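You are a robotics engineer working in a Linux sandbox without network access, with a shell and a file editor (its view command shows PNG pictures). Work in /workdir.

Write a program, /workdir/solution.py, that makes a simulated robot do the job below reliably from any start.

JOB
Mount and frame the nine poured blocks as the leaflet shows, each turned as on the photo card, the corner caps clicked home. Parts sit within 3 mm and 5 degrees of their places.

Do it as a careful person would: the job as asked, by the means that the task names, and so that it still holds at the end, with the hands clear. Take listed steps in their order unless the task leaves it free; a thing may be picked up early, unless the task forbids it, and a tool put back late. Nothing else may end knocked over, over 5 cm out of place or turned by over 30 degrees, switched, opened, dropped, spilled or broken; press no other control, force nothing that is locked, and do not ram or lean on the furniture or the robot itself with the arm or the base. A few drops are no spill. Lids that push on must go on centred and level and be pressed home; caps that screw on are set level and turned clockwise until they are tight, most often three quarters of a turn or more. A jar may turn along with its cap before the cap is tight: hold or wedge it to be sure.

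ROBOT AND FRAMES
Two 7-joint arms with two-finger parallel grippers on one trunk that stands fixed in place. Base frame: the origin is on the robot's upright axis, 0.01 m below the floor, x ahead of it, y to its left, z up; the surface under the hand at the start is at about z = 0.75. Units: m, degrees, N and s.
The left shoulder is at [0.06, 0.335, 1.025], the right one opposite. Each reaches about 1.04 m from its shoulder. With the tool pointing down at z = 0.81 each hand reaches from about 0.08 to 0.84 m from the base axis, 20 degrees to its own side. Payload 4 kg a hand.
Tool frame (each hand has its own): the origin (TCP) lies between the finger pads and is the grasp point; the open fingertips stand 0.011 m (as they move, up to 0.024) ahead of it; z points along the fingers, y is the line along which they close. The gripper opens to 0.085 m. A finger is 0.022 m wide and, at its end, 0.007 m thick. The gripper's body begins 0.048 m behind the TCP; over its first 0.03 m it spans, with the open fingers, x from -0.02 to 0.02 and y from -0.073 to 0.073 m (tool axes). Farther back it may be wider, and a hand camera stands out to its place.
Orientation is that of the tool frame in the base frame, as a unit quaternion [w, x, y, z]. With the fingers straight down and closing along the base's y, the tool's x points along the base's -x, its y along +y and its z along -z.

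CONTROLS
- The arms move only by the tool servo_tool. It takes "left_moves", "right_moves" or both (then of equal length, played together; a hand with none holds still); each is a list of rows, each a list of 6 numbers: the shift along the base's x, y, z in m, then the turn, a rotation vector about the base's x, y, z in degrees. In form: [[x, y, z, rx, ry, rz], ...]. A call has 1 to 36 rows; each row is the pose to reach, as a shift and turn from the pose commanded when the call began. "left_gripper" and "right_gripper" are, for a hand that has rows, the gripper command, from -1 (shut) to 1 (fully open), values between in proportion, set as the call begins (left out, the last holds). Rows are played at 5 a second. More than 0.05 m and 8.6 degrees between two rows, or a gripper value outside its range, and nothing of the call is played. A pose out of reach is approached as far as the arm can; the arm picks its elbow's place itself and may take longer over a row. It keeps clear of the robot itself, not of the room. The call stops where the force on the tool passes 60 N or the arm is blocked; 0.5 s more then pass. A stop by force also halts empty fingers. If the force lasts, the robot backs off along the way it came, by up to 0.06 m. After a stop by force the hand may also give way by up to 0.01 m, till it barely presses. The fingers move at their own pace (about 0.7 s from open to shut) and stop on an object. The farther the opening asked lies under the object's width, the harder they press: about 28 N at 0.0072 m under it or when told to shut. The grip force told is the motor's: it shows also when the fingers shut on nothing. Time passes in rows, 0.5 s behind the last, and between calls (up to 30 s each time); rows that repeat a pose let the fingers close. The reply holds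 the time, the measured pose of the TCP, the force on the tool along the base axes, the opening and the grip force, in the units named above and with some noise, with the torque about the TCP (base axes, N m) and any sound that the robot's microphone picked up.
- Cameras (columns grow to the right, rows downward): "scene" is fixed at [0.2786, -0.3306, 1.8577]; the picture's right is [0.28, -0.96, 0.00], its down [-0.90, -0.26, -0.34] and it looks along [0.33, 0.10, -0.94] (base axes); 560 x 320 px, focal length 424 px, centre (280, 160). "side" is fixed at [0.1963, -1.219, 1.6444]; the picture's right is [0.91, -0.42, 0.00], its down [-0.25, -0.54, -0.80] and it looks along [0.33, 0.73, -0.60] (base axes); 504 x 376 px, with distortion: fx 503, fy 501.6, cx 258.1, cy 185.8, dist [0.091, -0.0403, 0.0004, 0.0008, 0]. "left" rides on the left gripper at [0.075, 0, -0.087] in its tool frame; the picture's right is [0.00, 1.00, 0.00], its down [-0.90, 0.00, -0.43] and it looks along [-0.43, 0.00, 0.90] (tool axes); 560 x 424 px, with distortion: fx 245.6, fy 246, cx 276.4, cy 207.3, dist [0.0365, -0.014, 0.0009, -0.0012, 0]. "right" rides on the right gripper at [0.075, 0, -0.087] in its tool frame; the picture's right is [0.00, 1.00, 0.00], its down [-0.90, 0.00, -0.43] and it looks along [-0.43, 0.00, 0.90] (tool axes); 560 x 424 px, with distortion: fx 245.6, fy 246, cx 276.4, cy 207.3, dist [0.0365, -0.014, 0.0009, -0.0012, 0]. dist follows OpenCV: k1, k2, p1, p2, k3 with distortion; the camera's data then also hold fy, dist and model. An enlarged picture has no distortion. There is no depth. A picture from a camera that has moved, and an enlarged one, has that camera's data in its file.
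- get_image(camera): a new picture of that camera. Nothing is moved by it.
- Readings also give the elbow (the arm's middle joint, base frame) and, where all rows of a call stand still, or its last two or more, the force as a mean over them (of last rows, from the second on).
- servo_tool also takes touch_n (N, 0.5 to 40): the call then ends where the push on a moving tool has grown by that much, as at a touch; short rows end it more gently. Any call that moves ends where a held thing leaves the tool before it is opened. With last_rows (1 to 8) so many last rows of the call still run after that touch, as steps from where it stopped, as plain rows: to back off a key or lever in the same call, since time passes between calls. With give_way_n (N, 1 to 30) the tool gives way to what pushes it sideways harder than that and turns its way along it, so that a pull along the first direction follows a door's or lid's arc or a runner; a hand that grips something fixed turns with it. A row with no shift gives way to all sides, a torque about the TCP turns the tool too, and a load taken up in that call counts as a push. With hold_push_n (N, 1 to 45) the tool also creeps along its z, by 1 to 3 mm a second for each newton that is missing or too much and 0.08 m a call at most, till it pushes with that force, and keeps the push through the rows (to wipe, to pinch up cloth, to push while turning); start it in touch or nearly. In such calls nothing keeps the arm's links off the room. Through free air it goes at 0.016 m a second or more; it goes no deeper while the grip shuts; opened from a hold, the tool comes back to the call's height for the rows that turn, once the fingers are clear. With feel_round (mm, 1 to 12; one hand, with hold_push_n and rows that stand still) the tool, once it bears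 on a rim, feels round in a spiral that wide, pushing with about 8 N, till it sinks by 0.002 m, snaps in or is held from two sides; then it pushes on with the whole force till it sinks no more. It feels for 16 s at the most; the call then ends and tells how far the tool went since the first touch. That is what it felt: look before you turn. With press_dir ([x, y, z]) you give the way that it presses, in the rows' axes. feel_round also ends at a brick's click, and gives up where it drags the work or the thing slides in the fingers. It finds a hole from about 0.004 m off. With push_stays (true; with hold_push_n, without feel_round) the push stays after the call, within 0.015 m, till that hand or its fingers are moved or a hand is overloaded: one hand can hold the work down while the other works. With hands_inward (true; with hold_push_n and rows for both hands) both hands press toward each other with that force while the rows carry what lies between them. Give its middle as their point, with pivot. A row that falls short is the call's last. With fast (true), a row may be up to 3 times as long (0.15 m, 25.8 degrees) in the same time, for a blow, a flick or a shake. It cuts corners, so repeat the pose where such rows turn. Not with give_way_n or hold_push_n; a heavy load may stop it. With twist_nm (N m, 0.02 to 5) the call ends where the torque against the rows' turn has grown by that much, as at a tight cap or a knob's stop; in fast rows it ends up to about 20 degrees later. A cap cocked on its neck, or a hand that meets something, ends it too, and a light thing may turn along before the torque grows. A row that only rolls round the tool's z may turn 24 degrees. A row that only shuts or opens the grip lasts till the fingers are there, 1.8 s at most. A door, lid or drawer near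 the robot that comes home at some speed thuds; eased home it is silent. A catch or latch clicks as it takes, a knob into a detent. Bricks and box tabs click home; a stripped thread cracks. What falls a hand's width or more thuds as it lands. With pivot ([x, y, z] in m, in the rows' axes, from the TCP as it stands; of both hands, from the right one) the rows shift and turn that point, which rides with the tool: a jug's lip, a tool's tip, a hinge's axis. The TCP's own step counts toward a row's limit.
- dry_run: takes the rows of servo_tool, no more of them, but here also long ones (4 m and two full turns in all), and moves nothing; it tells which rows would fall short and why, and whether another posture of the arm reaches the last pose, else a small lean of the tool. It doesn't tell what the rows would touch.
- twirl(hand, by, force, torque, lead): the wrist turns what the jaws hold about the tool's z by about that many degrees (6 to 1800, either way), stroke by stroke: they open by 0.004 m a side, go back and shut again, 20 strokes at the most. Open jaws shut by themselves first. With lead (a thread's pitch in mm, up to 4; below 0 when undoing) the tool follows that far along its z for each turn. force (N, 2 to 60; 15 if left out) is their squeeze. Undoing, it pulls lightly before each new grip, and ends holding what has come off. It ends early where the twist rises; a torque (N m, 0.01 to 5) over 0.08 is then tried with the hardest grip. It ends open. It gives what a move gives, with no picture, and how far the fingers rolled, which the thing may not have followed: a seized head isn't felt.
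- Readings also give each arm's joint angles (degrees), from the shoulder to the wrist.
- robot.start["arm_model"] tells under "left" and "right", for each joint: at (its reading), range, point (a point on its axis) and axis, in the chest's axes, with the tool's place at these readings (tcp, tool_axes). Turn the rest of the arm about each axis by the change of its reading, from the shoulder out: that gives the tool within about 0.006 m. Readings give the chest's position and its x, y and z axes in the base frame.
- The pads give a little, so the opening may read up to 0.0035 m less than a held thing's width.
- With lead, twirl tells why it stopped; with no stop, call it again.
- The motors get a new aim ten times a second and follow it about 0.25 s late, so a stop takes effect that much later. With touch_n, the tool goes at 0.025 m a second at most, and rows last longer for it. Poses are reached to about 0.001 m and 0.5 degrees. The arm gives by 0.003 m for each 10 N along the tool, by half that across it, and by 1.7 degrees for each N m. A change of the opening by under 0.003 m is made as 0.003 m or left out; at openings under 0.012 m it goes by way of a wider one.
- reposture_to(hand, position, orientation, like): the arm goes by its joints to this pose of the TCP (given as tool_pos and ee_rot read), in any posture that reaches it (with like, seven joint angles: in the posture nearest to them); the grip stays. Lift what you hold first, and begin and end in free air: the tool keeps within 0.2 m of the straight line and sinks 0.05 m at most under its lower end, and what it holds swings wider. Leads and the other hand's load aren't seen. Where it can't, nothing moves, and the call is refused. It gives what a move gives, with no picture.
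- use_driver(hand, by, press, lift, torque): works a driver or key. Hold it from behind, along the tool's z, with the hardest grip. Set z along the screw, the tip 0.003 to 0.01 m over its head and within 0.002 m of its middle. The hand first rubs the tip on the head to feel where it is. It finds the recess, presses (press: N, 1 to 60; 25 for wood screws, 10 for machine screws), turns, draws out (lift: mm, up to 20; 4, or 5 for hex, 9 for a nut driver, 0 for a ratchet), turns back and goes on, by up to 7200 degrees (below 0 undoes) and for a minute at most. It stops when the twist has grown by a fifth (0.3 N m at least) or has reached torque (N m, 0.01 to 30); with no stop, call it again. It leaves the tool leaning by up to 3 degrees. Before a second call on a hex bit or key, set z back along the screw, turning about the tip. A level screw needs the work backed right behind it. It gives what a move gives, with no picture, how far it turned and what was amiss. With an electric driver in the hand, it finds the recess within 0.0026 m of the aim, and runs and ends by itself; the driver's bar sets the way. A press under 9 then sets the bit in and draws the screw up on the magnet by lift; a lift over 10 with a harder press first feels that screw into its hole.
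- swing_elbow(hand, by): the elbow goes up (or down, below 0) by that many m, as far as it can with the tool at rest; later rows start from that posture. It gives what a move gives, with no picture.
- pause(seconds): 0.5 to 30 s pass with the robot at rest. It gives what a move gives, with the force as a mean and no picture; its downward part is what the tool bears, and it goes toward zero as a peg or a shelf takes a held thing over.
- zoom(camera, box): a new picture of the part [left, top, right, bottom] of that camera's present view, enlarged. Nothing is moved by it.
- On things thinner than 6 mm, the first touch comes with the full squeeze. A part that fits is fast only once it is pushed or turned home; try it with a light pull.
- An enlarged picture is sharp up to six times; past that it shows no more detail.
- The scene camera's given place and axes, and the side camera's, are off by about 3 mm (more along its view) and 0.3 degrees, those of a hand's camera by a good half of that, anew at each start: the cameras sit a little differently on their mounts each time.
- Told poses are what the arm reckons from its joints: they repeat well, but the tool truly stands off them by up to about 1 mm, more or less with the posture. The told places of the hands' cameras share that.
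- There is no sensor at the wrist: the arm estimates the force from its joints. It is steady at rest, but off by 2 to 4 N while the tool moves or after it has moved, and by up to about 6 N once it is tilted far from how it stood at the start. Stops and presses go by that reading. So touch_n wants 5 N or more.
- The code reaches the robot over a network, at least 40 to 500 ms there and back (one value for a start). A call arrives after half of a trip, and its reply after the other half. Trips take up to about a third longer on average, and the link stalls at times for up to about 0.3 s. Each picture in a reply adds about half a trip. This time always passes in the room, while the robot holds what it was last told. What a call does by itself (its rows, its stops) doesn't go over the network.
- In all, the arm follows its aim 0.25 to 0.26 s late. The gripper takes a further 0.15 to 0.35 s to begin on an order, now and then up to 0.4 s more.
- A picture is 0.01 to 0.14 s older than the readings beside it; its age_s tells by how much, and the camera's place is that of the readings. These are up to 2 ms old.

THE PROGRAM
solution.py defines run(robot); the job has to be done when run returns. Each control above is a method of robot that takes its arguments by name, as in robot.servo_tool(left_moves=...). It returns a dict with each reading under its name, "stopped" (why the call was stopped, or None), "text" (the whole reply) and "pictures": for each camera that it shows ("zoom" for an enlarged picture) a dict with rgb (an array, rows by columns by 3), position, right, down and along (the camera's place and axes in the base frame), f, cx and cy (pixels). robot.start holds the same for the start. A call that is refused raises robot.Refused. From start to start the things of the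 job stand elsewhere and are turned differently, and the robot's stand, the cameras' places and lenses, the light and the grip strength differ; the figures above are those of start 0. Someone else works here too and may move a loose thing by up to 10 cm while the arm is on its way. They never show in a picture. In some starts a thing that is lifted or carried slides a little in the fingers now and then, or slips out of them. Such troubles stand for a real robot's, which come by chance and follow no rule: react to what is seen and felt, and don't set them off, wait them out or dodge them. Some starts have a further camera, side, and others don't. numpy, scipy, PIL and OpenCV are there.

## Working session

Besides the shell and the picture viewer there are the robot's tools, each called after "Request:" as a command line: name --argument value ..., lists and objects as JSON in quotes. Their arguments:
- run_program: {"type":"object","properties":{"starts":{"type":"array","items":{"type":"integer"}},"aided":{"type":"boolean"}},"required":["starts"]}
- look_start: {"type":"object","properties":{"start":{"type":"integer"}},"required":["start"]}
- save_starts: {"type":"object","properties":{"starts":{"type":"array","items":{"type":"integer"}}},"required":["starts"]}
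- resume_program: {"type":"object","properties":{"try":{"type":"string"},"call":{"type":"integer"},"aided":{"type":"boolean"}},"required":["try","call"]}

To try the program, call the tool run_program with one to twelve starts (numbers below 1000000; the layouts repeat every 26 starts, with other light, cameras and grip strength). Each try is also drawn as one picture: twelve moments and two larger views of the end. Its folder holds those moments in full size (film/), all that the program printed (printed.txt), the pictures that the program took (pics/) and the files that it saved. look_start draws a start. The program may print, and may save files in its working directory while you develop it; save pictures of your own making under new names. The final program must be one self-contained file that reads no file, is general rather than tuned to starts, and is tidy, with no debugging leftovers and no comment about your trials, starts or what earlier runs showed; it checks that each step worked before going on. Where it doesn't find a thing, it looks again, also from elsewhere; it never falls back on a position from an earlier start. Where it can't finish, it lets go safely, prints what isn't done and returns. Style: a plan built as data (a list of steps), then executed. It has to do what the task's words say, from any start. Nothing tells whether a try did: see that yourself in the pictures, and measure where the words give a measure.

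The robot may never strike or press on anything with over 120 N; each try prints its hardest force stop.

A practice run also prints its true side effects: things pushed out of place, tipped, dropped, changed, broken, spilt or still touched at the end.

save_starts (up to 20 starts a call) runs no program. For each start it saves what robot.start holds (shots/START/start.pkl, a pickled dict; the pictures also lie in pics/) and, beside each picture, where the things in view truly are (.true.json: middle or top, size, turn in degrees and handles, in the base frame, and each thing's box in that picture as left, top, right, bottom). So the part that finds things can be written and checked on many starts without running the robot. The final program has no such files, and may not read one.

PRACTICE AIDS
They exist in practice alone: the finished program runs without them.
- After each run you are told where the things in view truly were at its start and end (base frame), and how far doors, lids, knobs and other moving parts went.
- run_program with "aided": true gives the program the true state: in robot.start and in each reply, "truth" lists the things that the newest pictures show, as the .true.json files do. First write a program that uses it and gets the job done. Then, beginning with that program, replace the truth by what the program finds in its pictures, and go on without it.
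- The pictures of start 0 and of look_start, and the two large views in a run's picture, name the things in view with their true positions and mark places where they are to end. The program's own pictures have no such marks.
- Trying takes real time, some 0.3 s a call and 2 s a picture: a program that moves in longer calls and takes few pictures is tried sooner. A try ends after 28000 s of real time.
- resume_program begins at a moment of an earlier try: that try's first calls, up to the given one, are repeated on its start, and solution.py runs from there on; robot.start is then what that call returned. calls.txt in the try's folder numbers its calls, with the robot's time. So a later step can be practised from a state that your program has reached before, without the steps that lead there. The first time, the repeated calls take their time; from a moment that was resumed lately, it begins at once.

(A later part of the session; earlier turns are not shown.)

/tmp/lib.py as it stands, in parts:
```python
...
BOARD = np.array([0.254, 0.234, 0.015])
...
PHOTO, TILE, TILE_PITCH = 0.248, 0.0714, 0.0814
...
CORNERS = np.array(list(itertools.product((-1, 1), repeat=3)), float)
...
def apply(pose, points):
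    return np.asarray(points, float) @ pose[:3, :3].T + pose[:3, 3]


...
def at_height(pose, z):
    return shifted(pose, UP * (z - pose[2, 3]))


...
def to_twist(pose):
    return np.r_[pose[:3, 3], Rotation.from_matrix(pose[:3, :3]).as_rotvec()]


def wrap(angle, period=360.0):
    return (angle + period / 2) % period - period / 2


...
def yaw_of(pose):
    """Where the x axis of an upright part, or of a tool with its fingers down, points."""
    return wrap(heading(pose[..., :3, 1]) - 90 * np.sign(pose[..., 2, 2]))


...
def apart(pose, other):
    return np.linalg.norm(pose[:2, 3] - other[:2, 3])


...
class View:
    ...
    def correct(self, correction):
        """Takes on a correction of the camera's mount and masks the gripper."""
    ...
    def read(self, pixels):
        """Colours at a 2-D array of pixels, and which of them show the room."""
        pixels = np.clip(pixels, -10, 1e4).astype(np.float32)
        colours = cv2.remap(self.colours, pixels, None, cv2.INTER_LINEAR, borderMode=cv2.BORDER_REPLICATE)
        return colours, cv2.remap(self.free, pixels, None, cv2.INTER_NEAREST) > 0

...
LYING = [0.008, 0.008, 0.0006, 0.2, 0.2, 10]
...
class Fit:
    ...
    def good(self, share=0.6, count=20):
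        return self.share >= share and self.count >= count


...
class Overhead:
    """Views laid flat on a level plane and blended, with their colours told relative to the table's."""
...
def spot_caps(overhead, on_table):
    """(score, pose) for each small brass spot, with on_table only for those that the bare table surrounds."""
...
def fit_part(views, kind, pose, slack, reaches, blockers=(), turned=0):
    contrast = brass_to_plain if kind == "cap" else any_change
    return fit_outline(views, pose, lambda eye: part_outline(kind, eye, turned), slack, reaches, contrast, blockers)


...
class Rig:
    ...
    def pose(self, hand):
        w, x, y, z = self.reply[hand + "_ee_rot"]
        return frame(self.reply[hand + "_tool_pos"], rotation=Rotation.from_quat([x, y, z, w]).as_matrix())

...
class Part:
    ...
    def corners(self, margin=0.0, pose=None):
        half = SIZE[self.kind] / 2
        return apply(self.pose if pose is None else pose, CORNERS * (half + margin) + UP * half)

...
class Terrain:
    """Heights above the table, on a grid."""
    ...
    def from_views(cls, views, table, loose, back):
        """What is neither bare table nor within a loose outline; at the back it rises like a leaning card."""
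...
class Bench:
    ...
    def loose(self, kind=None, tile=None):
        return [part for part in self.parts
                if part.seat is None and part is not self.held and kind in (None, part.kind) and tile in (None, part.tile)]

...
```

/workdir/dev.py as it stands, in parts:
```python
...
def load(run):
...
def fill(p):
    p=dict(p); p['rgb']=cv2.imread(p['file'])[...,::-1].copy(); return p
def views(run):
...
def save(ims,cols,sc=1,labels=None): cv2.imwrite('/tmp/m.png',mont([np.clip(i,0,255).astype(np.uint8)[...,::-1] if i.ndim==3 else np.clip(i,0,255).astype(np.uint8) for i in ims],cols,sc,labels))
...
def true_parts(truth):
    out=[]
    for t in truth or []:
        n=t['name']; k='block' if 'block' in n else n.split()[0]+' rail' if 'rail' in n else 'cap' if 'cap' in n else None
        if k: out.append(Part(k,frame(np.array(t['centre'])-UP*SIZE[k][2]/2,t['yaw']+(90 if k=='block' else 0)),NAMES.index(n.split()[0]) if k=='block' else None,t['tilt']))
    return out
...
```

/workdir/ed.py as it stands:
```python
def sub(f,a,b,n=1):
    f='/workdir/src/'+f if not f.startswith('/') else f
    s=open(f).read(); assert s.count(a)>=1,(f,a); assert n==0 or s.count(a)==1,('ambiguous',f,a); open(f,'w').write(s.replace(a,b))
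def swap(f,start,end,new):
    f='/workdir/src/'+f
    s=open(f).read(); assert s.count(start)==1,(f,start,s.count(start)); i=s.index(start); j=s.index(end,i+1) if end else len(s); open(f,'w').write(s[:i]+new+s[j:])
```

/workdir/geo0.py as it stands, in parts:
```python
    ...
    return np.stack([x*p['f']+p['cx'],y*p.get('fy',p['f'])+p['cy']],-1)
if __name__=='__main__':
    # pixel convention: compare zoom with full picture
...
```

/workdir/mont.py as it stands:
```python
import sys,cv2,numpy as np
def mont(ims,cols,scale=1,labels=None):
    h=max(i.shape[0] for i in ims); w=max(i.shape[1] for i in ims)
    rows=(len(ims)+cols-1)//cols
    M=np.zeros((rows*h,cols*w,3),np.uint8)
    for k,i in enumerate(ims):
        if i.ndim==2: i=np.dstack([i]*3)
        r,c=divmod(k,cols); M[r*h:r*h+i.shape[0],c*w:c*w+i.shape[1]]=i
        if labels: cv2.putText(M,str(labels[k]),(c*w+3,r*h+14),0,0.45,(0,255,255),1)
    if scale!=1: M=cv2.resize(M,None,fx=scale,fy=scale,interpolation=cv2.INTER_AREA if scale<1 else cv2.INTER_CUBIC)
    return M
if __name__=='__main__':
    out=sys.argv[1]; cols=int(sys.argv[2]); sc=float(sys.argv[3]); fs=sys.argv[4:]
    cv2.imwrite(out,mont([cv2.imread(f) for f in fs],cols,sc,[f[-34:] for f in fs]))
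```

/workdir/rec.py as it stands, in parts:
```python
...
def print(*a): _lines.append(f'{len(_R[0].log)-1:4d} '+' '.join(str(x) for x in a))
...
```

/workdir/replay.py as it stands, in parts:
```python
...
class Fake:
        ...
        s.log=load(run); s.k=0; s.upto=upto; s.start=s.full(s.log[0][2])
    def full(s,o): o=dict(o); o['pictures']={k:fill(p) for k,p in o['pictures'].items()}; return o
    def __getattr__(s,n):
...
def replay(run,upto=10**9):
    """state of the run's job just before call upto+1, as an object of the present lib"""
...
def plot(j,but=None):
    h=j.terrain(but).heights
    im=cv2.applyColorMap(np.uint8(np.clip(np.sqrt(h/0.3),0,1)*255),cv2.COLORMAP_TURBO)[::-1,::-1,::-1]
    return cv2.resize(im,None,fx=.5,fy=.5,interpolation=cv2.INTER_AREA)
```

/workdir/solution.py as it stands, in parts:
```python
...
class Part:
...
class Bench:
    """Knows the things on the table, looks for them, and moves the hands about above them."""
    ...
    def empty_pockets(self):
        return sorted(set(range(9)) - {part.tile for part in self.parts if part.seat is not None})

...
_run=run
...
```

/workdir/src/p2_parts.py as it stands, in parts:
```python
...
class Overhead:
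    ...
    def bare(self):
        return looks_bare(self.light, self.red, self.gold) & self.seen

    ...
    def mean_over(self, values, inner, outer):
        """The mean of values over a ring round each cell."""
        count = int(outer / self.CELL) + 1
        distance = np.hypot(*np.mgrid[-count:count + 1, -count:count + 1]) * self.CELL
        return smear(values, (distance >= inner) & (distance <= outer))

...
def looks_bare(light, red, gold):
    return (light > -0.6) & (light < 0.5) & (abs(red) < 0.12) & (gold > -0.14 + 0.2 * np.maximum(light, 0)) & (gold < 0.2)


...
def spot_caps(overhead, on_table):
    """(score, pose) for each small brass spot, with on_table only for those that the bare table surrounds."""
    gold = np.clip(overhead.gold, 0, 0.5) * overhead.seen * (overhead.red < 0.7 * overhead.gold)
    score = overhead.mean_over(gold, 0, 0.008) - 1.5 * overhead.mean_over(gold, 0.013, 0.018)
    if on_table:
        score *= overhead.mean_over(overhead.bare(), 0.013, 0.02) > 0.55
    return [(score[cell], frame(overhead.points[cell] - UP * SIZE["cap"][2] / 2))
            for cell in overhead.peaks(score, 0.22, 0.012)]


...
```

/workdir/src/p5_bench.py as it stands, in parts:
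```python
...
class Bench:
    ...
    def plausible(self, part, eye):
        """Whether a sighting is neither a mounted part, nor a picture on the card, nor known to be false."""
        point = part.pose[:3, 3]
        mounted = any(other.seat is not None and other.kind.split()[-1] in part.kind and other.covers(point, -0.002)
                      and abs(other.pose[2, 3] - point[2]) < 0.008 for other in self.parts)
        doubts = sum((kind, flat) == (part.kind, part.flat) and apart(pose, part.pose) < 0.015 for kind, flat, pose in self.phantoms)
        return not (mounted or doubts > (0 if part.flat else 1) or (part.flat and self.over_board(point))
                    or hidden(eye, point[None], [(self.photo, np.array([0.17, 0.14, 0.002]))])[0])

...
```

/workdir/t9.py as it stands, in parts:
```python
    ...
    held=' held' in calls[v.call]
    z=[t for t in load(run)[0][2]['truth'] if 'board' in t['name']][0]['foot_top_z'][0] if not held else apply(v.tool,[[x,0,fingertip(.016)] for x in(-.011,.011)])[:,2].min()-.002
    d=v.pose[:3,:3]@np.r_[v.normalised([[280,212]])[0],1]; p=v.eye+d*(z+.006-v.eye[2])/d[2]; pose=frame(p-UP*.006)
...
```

View /tmp/m1.png

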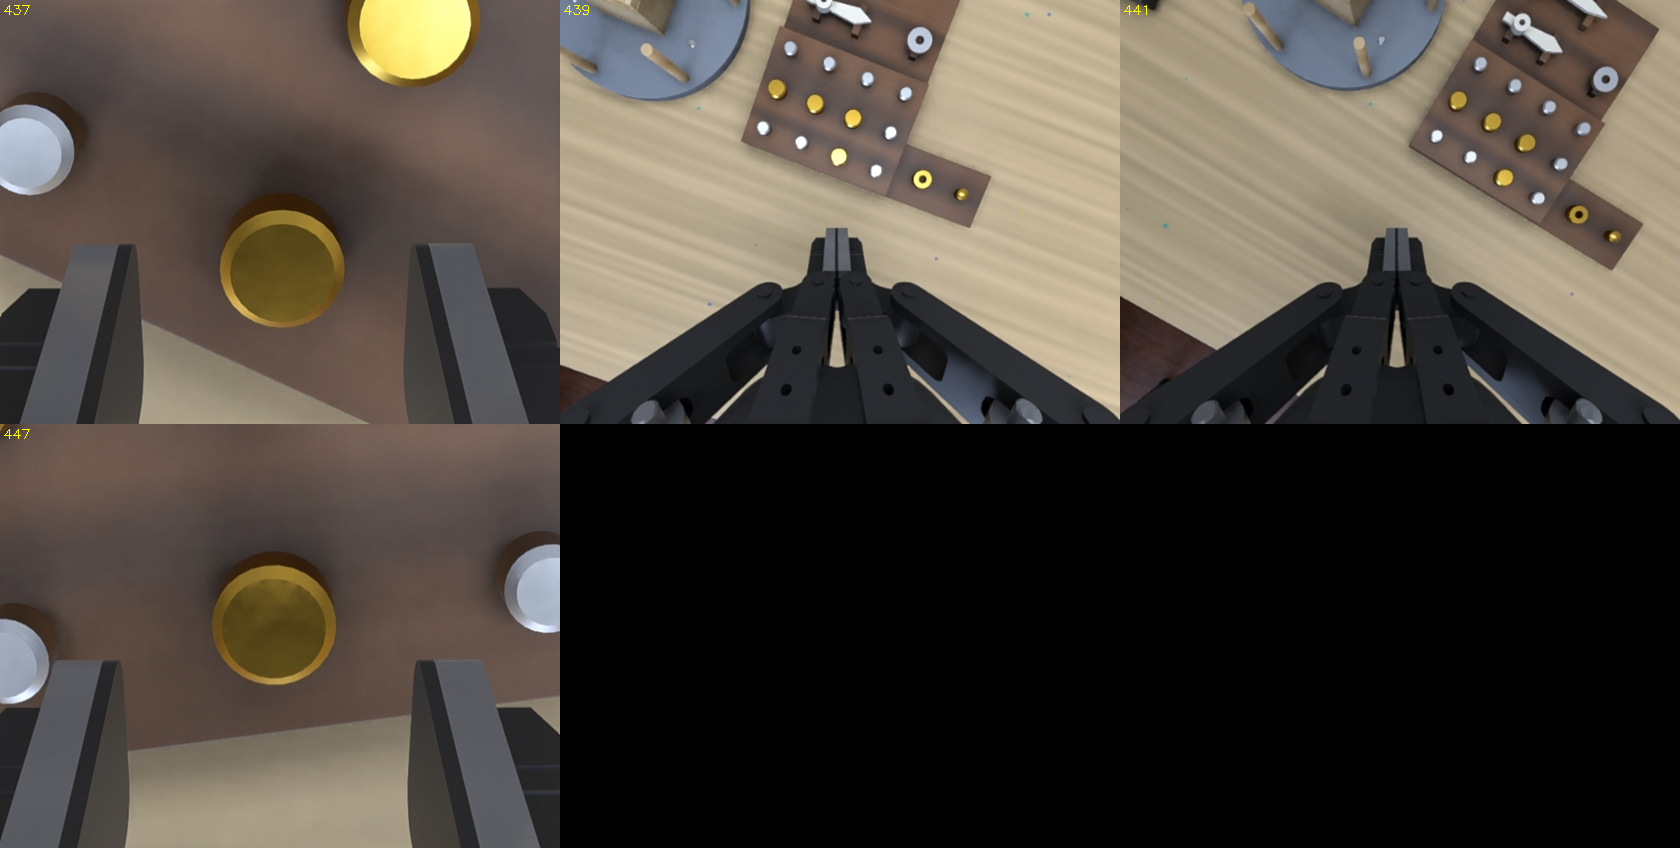

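View /tmp/m2.png

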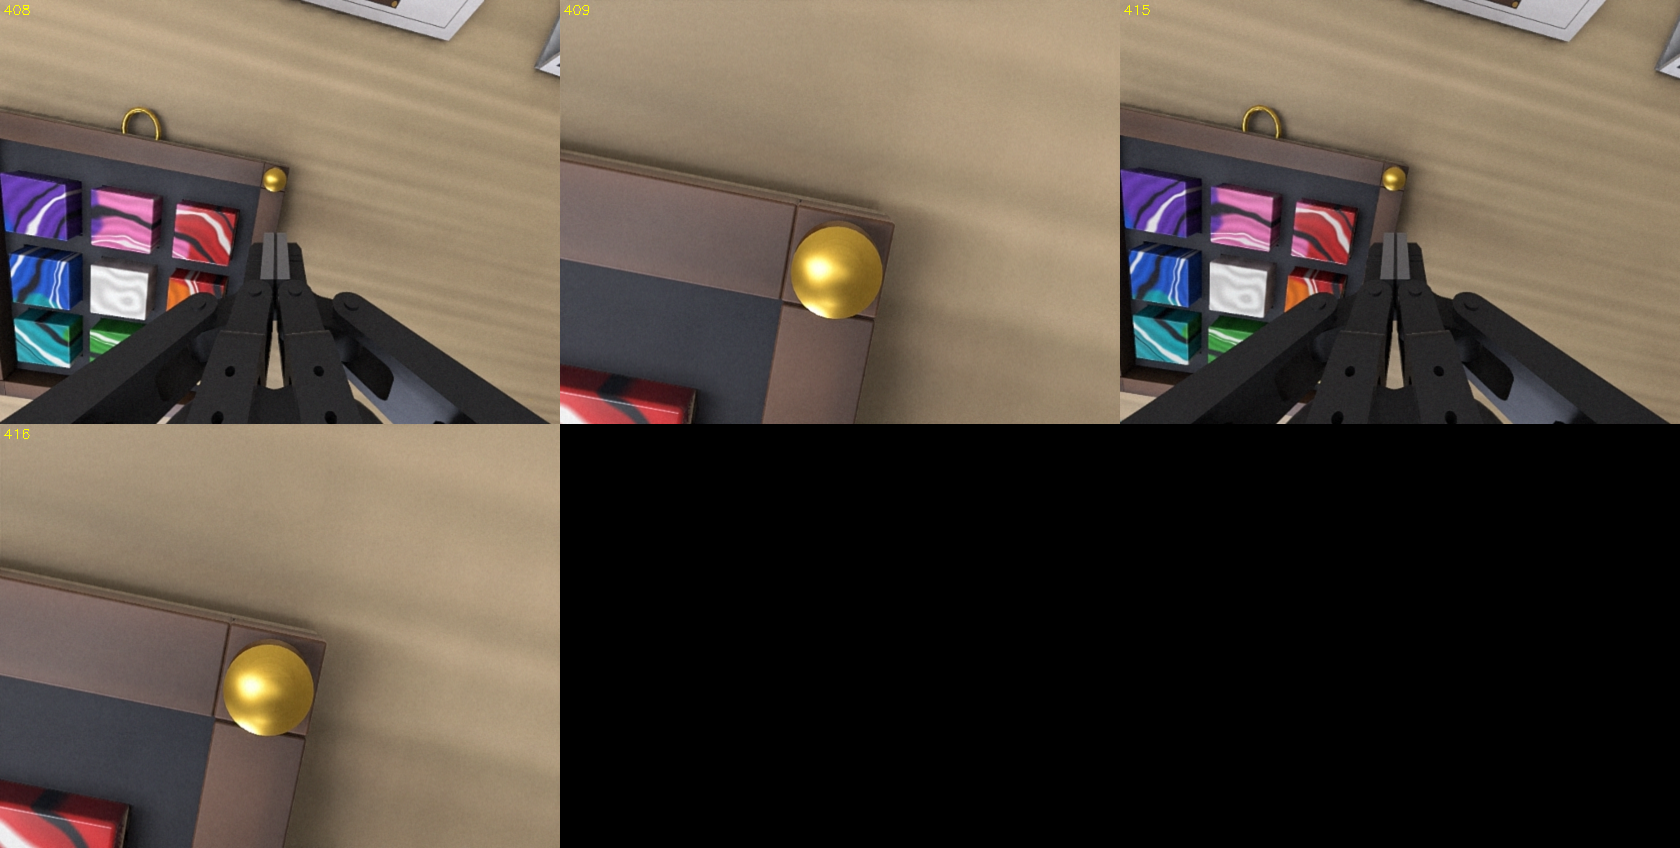

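View /tmp/m3.png

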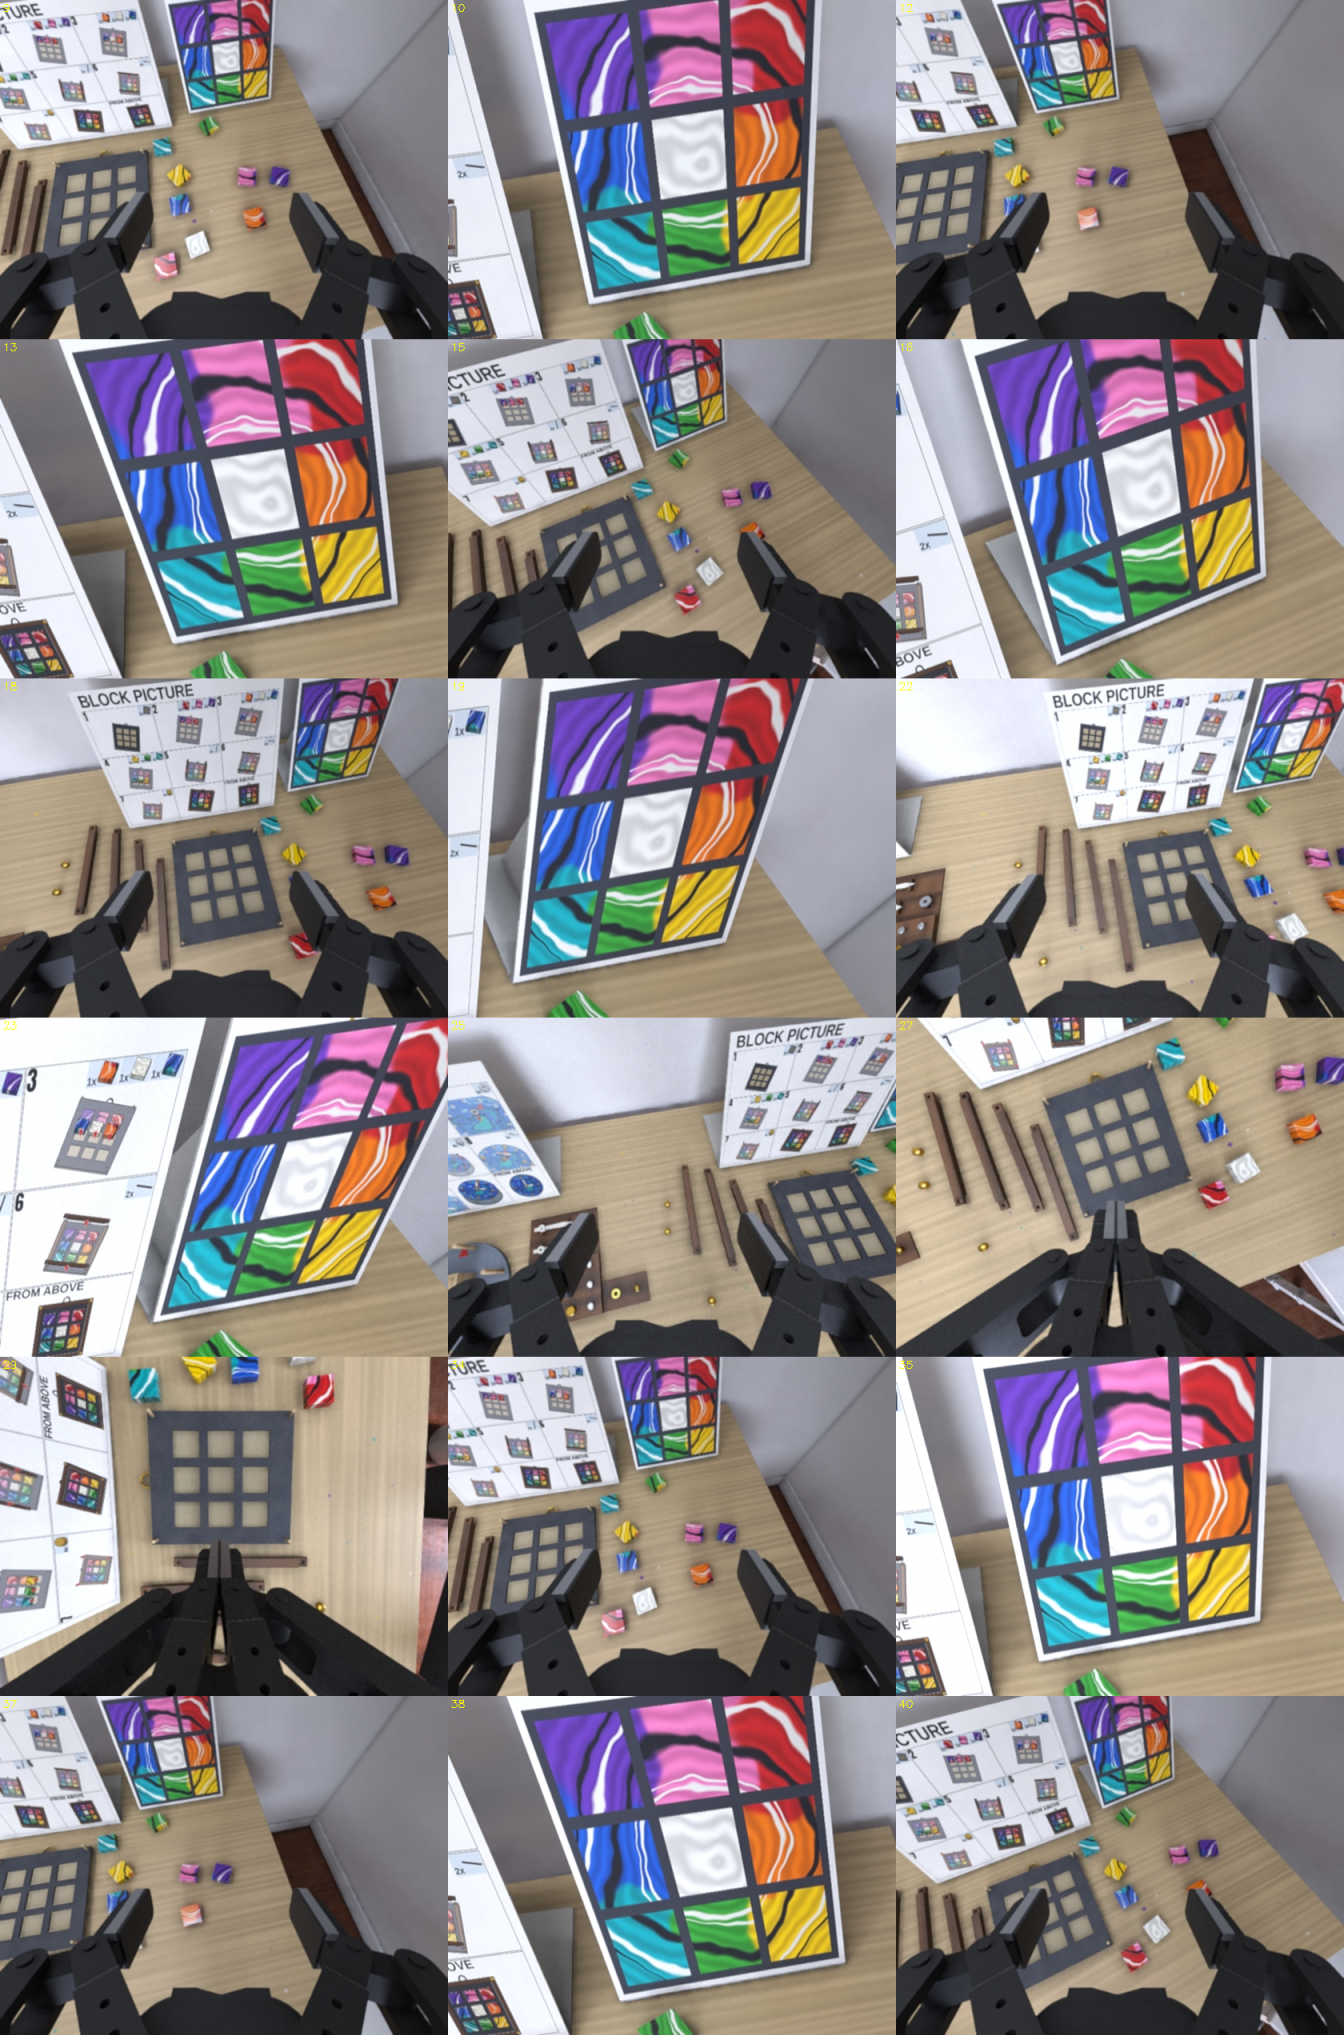

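```bash
cd /workdir && cat mkms.py mkds.py && tail -12 dev.py && python3 - <<'E'
from replay import *
j=replay('runs/022_start107',100)
for p in j.loose('cap'): print(p.pose[:2,3],p.quality)
V=[v for v in views('runs/022_start107') if v.call<100][-40:]
a=plot(j)
L=load('runs/022_start120')
save([cv2.resize(a,(700,424)),cv2.resize(fill(list(L[116][2]['pictures'].values())[0])['rgb'],(700,424))],2)
E
```

```text
from replay import *
run=sys.argv[1]; upto=int(sys.argv[2])
m=types.ModuleType('old'); sys.modules['old']=m; exec(compile(open(run+'/solution.py').read(),'old','exec'),m.__dict__)
m.print=lambda *a:None
out=[]; old=m.Bench.measure
def measure(self,part,pose,tight,wide,views=None):
    views=views or self.close_views(part,pose); f=old(self,part,pose,tight,wide,views)
    vs=[]
    for v in views:
        w=object.__new__(lib.View); w.__dict__=dict(v.__dict__); del w.colours; vs.append(w)
    out.append(dict(run=run,call=self.rig.robot.k,who=sys._getframe(1).f_code.co_name,kind=part.kind,tile=part.tile,pose=pose,tight=tight,wide=wide,views=vs,result=f.pose,share=f.share,
       blockers=self.blockers(part) + [(self.board @ frame(UP * BOARD / 2), BOARD / 2 - 0.001)],pattern=None if part.tile is None else self.tiles[part.tile]))
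    return f
m.Bench.measure=measure
try: m._run(Fake(run,upto))
except Done: pass
pickle.dump(out,open('/tmp/ms_'+os.path.basename(run)+'.pkl','wb'))
from replay import *
D=[]
for run in ['runs/016_start0','runs/015_start37','runs/015_start39','runs/018_start33','runs/018_start26']:
    L=open(run+'/log.txt').read().split('\n')
    a=[int(l.split()[0]) for l in L if 'measure where' in l][0]
    b=min(int(l.split()[0]) for l in L if l.strip() and l.split()[0].isdigit() and int(l.split()[0])>a+10)
    j=replay(run,b); j.rig.robot=None; A=views(run)
    V=[v for v in A if a<v.call<=b and v.hand=='right']
    if '33' in run: j.tiles[4]=read_photo([v for v in A if v.call==9][0],j.photo)[4]; V+=[v for v in A if 10<v.call<20]
    for v in V: v.correct(j.rig.correction[v.hand])
    D.append((run,j,V))
pickle.dump(D,open('/tmp/ds2.pkl','wb'))
    P=apply(pose,rows[:,:3])
    for p in (v.project(P[v.shows(P)])+.5)*sc-.5: cv2.circle(im,tuple(int(round(x*16)) for x in p),16,col,-1,cv2.LINE_AA,4)
    return im
def overlay(v,pose,outline,contrast=any_change,blockers=(),sc=2,reach=.001):
    im=cv2.resize(v.rgb,None,fx=sc,fy=sc,interpolation=cv2.INTER_CUBIC)
    r=seek_edges(v,pose,outline(apply(inverse(pose),v.eye)),reach,contrast,blockers)
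    if r is None: return im
    _,pts,pix,nor,w,s=r; P=v.project(apply(pose,pts)); e=((P-pix)*nor).sum(1)
    for p,ee,ww,ss in zip((P+.5)*sc-.5,e,w,s):
        col=(0,0,255) if ww<=.15 else (0,255,0) if abs(ee)<2.5*max(.45,.00012*ss) else (255,0,0)
        cv2.circle(im,tuple(int(round(x*16)) for x in p),20,col,-1,cv2.LINE_AA,4)
    return im
[0.407 0.047] 0.7929502177121521
[0.7545 0.2505] 0.7689696949161358
[0.8823 0.1271] 0.7491369721434515
[0.6007 0.512 ] 0.7774674448025447
```

View /tmp/m.png

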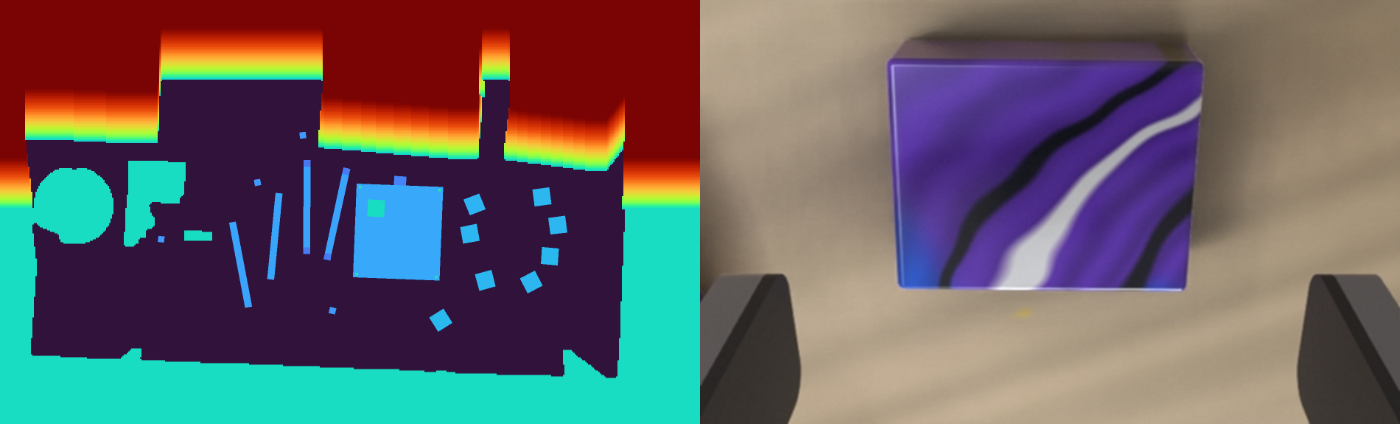

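```bash
cd /workdir && python3 - <<'E'
from replay import *
run='runs/022_start120'
j=replay(run,115); L=load(run)
T=L[0][2]['truth']; b=[t for t in T if 'board' in t['name']][0]; print(b['foot_top_z'],b['centre'],b['yaw'])
print(j.level,j.board[:3,3],yaw_of(j.board),{h:to_twist(c)*1000 for h,c in j.rig.correction.items()})
for p in true_parts(T):
    q=min(j.loose(p.kind,p.tile),key=lambda q:apart(q.pose,p.pose),default=None)
    if q: print(p.kind,p.tile,((q.pose-p.pose)[:3,3]*1000).round(1),round(wrap(yaw_of(q.pose)-yaw_of(p.pose)),1),round(q.quality,2))
for i in list(range(76,84))+list(range(109,117)):
    n,k,o=L[i]
    if 'right_tool_pos' in o: print(i,n,o['right_tool_pos'],o['right_joint angles'],o['right_wrist_force'],str(o['stopped'])[:40])
    else: print(i,n,[ (p.get('age_s')) for p in o['pictures'].values()])
E
```

```text
[0.734, 0.77] [0.7, 0.116, 0.752] -80.0
{'right': 0.7338041918666336, 'left': 0.7345893561351456} [0.6883 0.1134 0.7338] 9.924292672482693 {'right': array([ 0.2683,  2.698 , -1.8136, -0.9331, -2.8308,  0.7127]), 'left': array([-0.2535, -0.2565,  2.6891,  1.2519,  1.1928, -1.0911])}
block 0 [-9.3  0.6 -0.2] -0.1 0.47
block 1 [ 9.2 -3.  -0.1] -1.2 0.54
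block 2 [ 4.5  0.3 -0.4] -0.7 0.68
block 3 [ 0.8 -0.8 -0.9] -1.6 0.94
block 4 [-2.1  4.   1.1] 0.4 0.66
block 5 [-0.6 -0.2  0.5] 0.4 0.81
block 6 [ 1.   0.  -0.9] 1.2 0.91
block 7 [ 1.5 -1.4 -1.2] 0.7 0.84
block 8 [ 0.1 -1.3 -0.1] 0.8 0.84
long rail None [-0.6 -0.6  0.4] 0.1 0.84
short rail None [0.2 0.3 0.1] 0.4 0.84
long rail None [-0.7 -0.2 -0.1] -0.1 0.78
short rail None [-0.4  0.3 -0.2] 0.3 0.9
cap None [-0.1 -0.5  0.6] -92.5 0.79
cap None [-0.3 -0.7  0.6] -149.7 0.78
76 get_image [0.037]
77 servo_tool [0.3301, -0.5596, 1.0597] [-8.1, 7.1, 37.0, 97.7, -4.1, 76.9, 25.7] [0.5, 0.8, 1.2] None
78 servo_tool [0.5888, 0.0663, 0.803] [34.8, 61.4, -5.7, 50.2, 5.6, 68.7, 60.4] [1.0, -0.6, 0.6] None
79 servo_tool [0.589, 0.0669, 0.7847] [34.8, 62.8, -5.6, 50.7, 5.7, 66.8, 60.3] [-0.7, 0.8, 1.1] None
80 servo_tool [0.5894, 0.0673, 0.7728] [34.8, 63.7, -5.7, 50.9, 5.8, 65.7, 60.2] [1.0, -1.3, 0.0] stopped in row 19 (right hand): the forc
81 servo_tool [0.5894, 0.0673, 0.7728] [34.8, 63.7, -5.7, 50.9, 5.8, 65.7, 60.2] [1.1, -1.3, 0.3] None
82 servo_tool [0.589, 0.0669, 0.7842] [34.7, 62.8, -5.7, 50.7, 5.8, 66.7, 60.2] [1.1, 0.3, -0.3] None
83 servo_tool [0.6134, 0.1288, 0.845] [54.5, 70.8, 33.5, 27.1, -11.8, 83.1, -81.3] [0.3, 1.1, 0.3] None
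109 get_image [0.023]
110 servo_tool [0.3303, -0.56, 1.0601] [13.4, 10.4, 64.8, 98.0, -9.7, 78.0, 33.0] [1.1, 1.1, -1.0] None
111 reposture_to [0.3302, -0.56, 1.0601] [13.4, 10.4, 64.8, 98.0, -9.7, 78.0, 33.0] [0.9, 0.9, -0.5] None
112 servo_tool [0.3303, -0.5599, 1.0601] [13.4, 10.4, 64.8, 98.0, -9.7, 78.0, 33.0] [0.1, 0.6, -1.3] None
113 servo_tool [0.4598, -0.3798, 1.0496] [33.1, 17.7, 54.7, 91.5, -14.7, 78.6, 23.3] [-0.8, -0.3, -0.6] None
114 reposture_to [0.4602, -0.3805, 1.0499] [-4.3, 13.2, 4.1, 90.5, -1.2, 76.1, 8.4] [0.2, 0.7, -1.1] None
115 servo_tool [0.7455, -0.3356, 0.8065] [1.8, 60.8, 5.2, 50.5, -3.9, 64.1, -10.7] [0.8, -0.1, -0.1] None
116 zoom [0.034]
```

```bash
cd /workdir && cat > mkds3.py <<'E'
from replay import *
from multiprocessing import Pool
def one(run):
    L=open(run+'/log.txt').read().split('\n')
    a=[int(l.split()[0]) for l in L if 'measure where' in l][0]
    b=min(int(l.split()[0]) for l in L if l.strip() and l.split()[0].isdigit() and int(l.split()[0])>a+10)
    j=replay(run,b); j.rig.robot=None
    V=[v for v in views(run) if a<v.call<=b]
    for v in V: v.correct(j.rig.correction[v.hand]); del v.colours
    pickle.dump((run,j,V),open('/tmp/sv_'+os.path.basename(run)+'.pkl','wb'))
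if __name__=='__main__':
    R=[r for r in sorted(glob.glob('runs/01[5678]_*')+glob.glob('runs/02[2-9]_*')+glob.glob('runs/03*')) if not os.path.exists('/tmp/sv_'+os.path.basename(r)+'.pkl')]
    Pool(2).map(one,R,1)
E
time OMP_NUM_THREADS=1 python3 mkds3.py; ls /tmp/sv_* | wc -l
```

```text
20
real	7m15.764s
user	13m11.276s
sys	0m5.598s
```

```bash
cd /workdir && cat >> dev.py <<'E'
def survey_sets():
    for f in sorted(glob.glob('/tmp/sv_*.pkl')):
        run,j,V=pickle.load(open(f,'rb'))
        for v in V: v.colours=v.rgb.astype(np.float32)
        j.phantoms=[]
        yield run,j,V
E
cat > t14.py <<'E'
from dev import *
for run,j,V in survey_sets():
    S=[]
    for v in V:
        o=Overhead([v],j.table+.0065)
        for score,pose in spot_caps(o,True)[:12]:
            f=fit_part([v],'cap',at_height(pose,j.table),LYING,(.004,.002))
            if score>.3 and f.good(.6):
                d=np.linalg.norm((o.points-f.pose[:3,3])[...,:2],axis=-1); m=(d>.013)&(d<.024)&o.seen
                S.append((f.pose,score,f.share,*[np.median(x[m]) for x in (o.light,o.red,o.gold)]))
    G=[]
    for s in S:
        g=next((g for g in G if apart(g[0][0],s[0])<.012),None)
        if g is None: G.append([s])
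        else: g.append(s)
    print(run[5:],' | '.join(f"({g[0][0][0,3]:.2f},{g[0][0][1,3]:.2f})x{len(g)} "+' '.join(f'{np.mean([s[k] for s in g])*100:.0f}' for k in (2,3,4,5)) for g in G))
E
time python3 t14.py
```

```text
015_start36 (0.61,0.16)x6 100 3 -0 -1 | (0.49,0.12)x5 100 3 -0 -1 | (0.81,0.17)x3 100 -2 0 0 | (0.41,0.06)x4 100 -4 -0 -0 | (0.57,0.51)x1 100 -55 9 -2
015_start37 (0.69,0.54)x2 100 2 -0 -0 | (0.52,0.34)x3 100 1 -0 -1 | (0.47,0.49)x3 100 3 -1 -1 | (0.53,0.50)x3 100 2 -0 -1
015_start39 (0.51,0.18)x5 100 6 -0 -1 | (0.78,0.28)x3 89 3 0 0 | (0.67,-0.24)x1 64 -16 5 4 | (0.74,0.34)x4 100 -4 0 0 | (0.74,0.42)x4 100 -1 -0 -0
016_start0 (0.54,0.25)x5 100 5 0 -0 | (0.60,0.20)x6 100 -4 -2 -4 | (0.77,0.29)x3 100 1 -0 -0 | (0.57,0.30)x4 100 1 1 1
016_start14 (0.83,0.24)x3 100 -2 0 1 | (0.72,0.37)x4 100 0 0 0 | (0.65,0.35)x4 100 -1 0 -0 | (0.46,0.35)x2 100 -2 -0 -0
017_start28 (0.49,0.28)x4 100 3 0 -0 | (0.80,0.21)x3 100 -6 1 2 | (0.53,0.35)x3 100 2 0 -1 | (0.60,0.40)x3 100 5 -0 -0
017_start30 (0.54,0.13)x5 94 4 0 -0 | (0.47,0.12)x4 99 4 -0 -1 | (0.62,0.46)x4 100 1 0 0 | (0.51,0.37)x3 100 -2 0 0
017_start31 (0.65,0.25)x6 100 1 -0 -1 | (0.51,0.25)x4 100 1 0 -0 | (0.73,0.24)x6 100 -1 0 0 | (0.94,0.36)x2 100 -1 0 1
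017_start47 (0.57,0.31)x6 99 -1 -0 -1 | (0.89,0.26)x3 88 -6 0 1 | (0.48,0.06)x4 98 -0 1 1 | (0.51,0.46)x3 100 2 -1 -1
017_start62 (0.61,0.16)x6 100 2 -0 -1 | (0.49,0.12)x5 100 2 -0 -1 | (0.81,0.16)x3 100 -2 0 0 | (0.41,0.06)x4 100 -4 -0 -1 | (0.57,0.51)x1 100 -56 9 -3
017_start63 (0.57,-0.11)x1 71 9 -1 -0 | (0.69,0.54)x3 98 2 -1 -1 | (0.52,0.34)x3 100 5 -0 -1 | (0.47,0.49)x3 100 7 -1 -1 | (0.53,0.50)x3 100 5 -1 -1
018_start26 (0.60,0.20)x6 100 -1 -1 -2 | (0.54,0.25)x5 100 1 -1 -2 | (0.77,0.29)x3 100 2 -0 -1 | (0.57,0.30)x5 100 -2 1 0 | (0.59,0.48)x1 79 -56 9 -4
018_start33 (0.75,0.22)x3 100 -7 -2 -3 | (0.71,0.21)x6 100 -2 -1 -2 | (0.85,0.20)x3 100 -7 -1 -1 | (0.69,0.35)x4 100 -3 -1 -2
018_start41 (0.74,0.10)x6 100 -0 -0 -0 | (0.79,0.18)x3 100 0 -0 -0 | (0.66,0.29)x6 100 1 -0 -1 | (0.56,0.31)x3 100 -1 0 -1
022_start105 (0.76,0.06)x3 100 -6 0 1 | (0.67,0.30)x6 100 -0 1 1 | (0.83,0.25)x3 100 -6 0 2 | (0.31,0.08)x2 84 4 -1 -2
022_start107 (0.76,0.25)x5 100 1 0 0 | (0.88,0.13)x3 100 -4 0 1 | (0.63,-0.34)x1 70 -23 6 3 | (0.41,0.05)x4 99 -3 -0 -1 | (0.40,-0.09)x2 100 -2 0 0 | (0.59,0.51)x2 100 -54 8 -4
022_start110 (0.83,0.32)x3 89 -0 -0 1 | (0.48,0.29)x4 100 5 -0 -1 | (0.63,0.53)x3 100 3 -0 -1 | (0.63,0.48)x4 100 4 -0 -1
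022_start112 (0.60,0.18)x6 100 1 -0 -1 | (0.43,0.21)x4 96 1 -0 -1 | (0.56,0.26)x6 100 -3 -0 -1 | (0.45,0.25)x4 98 -0 -0 -1 | (0.60,0.56)x1 100 -57 9 -3
022_start116 (0.58,0.22)x6 100 3 0 -1 | (0.69,0.24)x6 100 0 0 0 | (0.47,-0.36)x1 68 -28 3 5 | (0.69,0.47)x4 100 3 0 -0 | (0.56,0.40)x3 100 3 0 -0
022_start120 (0.67,-0.28)x2 65 -20 9 4 | (0.73,0.52)x3 100 0 0 -0 | (0.66,0.52)x3 89 4 -0 -1 | (0.52,0.42)x3 100 4 -0 -1 | (0.46,0.32)x2 100 0 -0 -1
real	0m13.472s
user	0m13.415s
sys	0m0.266s
```

```bash
cd /workdir && python3 - <<'E'
from ed import *
sub('p2_parts.py','''    return (light > -0.6) & (light < 0.5) & (abs(red) < 0.12) & (gold > -0.14 + 0.2 * np.maximum(light, 0)) & (gold < 0.2)''',
'''    return ((light > -0.5) & (light < 0.5) & (abs(red) < 0.1 + 0.14 * np.minimum(light, 0))
            & (gold > -0.14 + 0.2 * np.maximum(light, 0)) & (gold < 0.2))''')
sub('p2_parts.py','''overhead.mean_over(overhead.bare(), 0.013, 0.02) > 0.55''','''overhead.mean_over(overhead.bare() & (overhead.light > -0.3), 0.013, 0.02) > 0.55''')
sub('p5_bench.py','mounted or doubts > (0 if part.flat else 1) or','mounted or doubts > 1 or')
E
cat > t15.py <<'E'
from replay import *
ims=[];lab=[]
for run,j,V in survey_sets():
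    outlines = [part.corners(0.012) for part in j.parts if part.kind != "cap"]
    outlines.append(apply(j.board, CORNERS * (BOARD / 2 + 0.02)))
    j.fixtures = Terrain.from_views(V, j.table, outlines, apply(j.photo, [-PHOTO / 2, 0, 0])[0] - 0.12)
    ims.append(plot(j)); lab.append(run[5:])
save(ims,4,.36,lab)
E
python3 t14.py | awk '{print $1, NF}' | tr '\n' ' '; python3 t15.py
```

```text
015_start36 24 015_start37 24 015_start39 24 016_start0 24 016_start14 24 017_start28 24 017_start30 24 017_start31 24 017_start47 24 017_start62 24 017_start63 30 018_start26 24 018_start33 24 018_start41 24 022_start105 24 022_start107 24 022_start110 24 022_start112 24 022_start116 24 022_start120 24 
```

View /tmp/m.png

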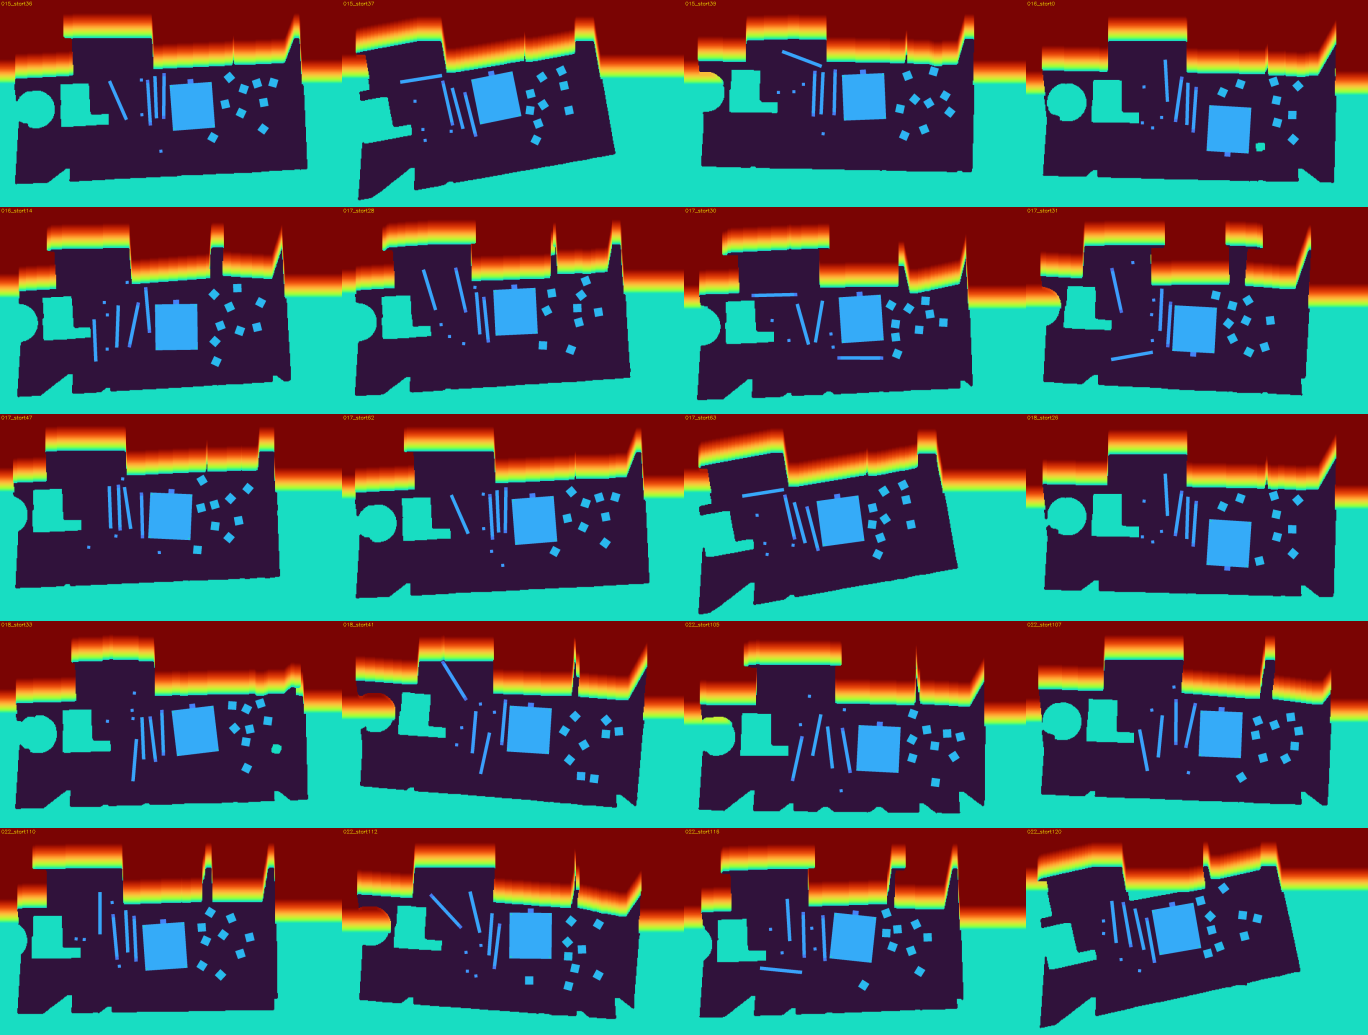

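```bash
cd /workdir && cat > mksb.py <<'E'
from replay import *
from multiprocessing import Pool
def one(run):
    m=types.ModuleType('old'); sys.modules['old']=m; exec(compile(open(run+'/solution.py').read(),'old','exec'),m.__dict__)
    m.print=lambda *a:None
    out=[]; old=m.Bench.fit_board
    def hook(self,views,pose,slack,reaches,*a,**k):
        f=old(self,views,pose,slack,reaches,*a,**k); who=sys._getframe(1).f_code.co_name
        if who in('sight_board','find_board','sits') and len(self.empty_pockets())<2:
            if a and out: out[-1]['exact']=f.pose; return f
            vs=[]
            for v in views:
                w=object.__new__(lib.View); w.__dict__=dict(v.__dict__); del w.colours; vs.append(w)
            T=[t for t in self.rig.robot.log[self.rig.robot.k][2].get('truth') or [] if 'board' in t['name']]
            out.append(dict(run=run,call=self.rig.robot.k,who=who,by=sys._getframe(2).f_code.co_name,views=vs,pose=pose,result=f.pose,share=f.share,count=f.count,truth=T,slack=slack,reaches=reaches,
               parts=[lib.Part(**p.__dict__) for p in self.parts],held=self.held and self.held.kind))
        return f
    m.Bench.fit_board=hook
    try: m._run(Fake(run,10**9))
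    except Done: pass
    pickle.dump(out,open('/tmp/sb_'+os.path.basename(run)+'.pkl','wb'))
if __name__=='__main__':
    R=[r for r in sorted(glob.glob('runs/01[67]_*')+glob.glob('runs/02[2-9]_*')+glob.glob('runs/03*')) if not os.path.exists('/tmp/sb_'+os.path.basename(r)+'.pkl')]
    Pool(2).map(one,R,1)
E
time OMP_NUM_THREADS=1 python3 mksb.py; ls -la /tmp/sb_* | wc -l
python3 - <<'E'
from dev import *
for run,j,V in survey_sets():
    c=apply(j.photo,CORNERS*[PHOTO/2,PHOTO/2,0]); print(run[5:],j.board[:2,3],j.photo[:3,3],c[:,0].max().round(3),c[:,2].max().round(3),j.rig.lens['right']['f'],j.rig.lens['right']['cy'])
E
```

```text
Still running in the background as job /tmp/bash_jobs.1000/f7c9431d2e3d (pid 6036).
```

```bash
ls /tmp/sb_* | wc -l; cat /tmp/bash_jobs.1000/f7c9431d2e3d/std*; top -bn1 | head -12; free -m
```

```text
13
Process ForkPoolWorker-1:
Traceback (most recent call last):
  File "old", line 2117, in _find2
  File "old", line 1451, in find
old.Trouble: it isn't to be seen

During handling of the above exception, another exception occurred:

Traceback (most recent call last):
  File "/workdir/mksb.py", line 19, in one
    try: m._run(Fake(run,10**9))
         ~~~~~~^^^^^^^^^^^^^^^^^
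  File "old", line 2060, in run
  File "old", line 2051, in carry_out
  File "old", line 1990, in mount
  File "old", line 2120, in _find2
KeyboardInterrupt
top - 05:28:30 up  6:50,  0 users,  load average: 0.75, 1.56, 1.72
Tasks: 86 total, 1 running, 85 sleep, 0 d-sleep, 0 stopped, 0 zombie
%Cpu(s):  2.4 us,  0.0 sy,  0.0 ni, 97.6 id,  0.0 wa,  0.0 hi,  0.0 si,  0.0 st 
MiB Mem :   3984.7 total,   3056.6 free,    654.4 used,    509.8 buff/cache     
MiB Swap:      0.0 total,      0.0 free,      0.0 used.   3330.3 avail Mem 

  PID USER      PR  NI    VIRT    RES    SHR S  %CPU  %MEM     TIME+ COMMAND
    1 root      10 -10   66540  13988  10048 S   0.0   0.3   1:24.05 process_a+
    2 root      20   0       0      0      0 S   0.0   0.0   0:00.00 kthreadd
    3 root      20   0       0      0      0 S   0.0   0.0   0:00.00 pool_work+
    4 root       0 -20       0      0      0 I   0.0   0.0   0:00.00 kworker/R+
    5 root       0 -20       0      0      0 I   0.0   0.0   0:00.00 kworker/R+
               total        used        free      shared  buff/cache   available
Mem:            3984         654        3056          13         509        3330
Swap:              0           0           0
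```

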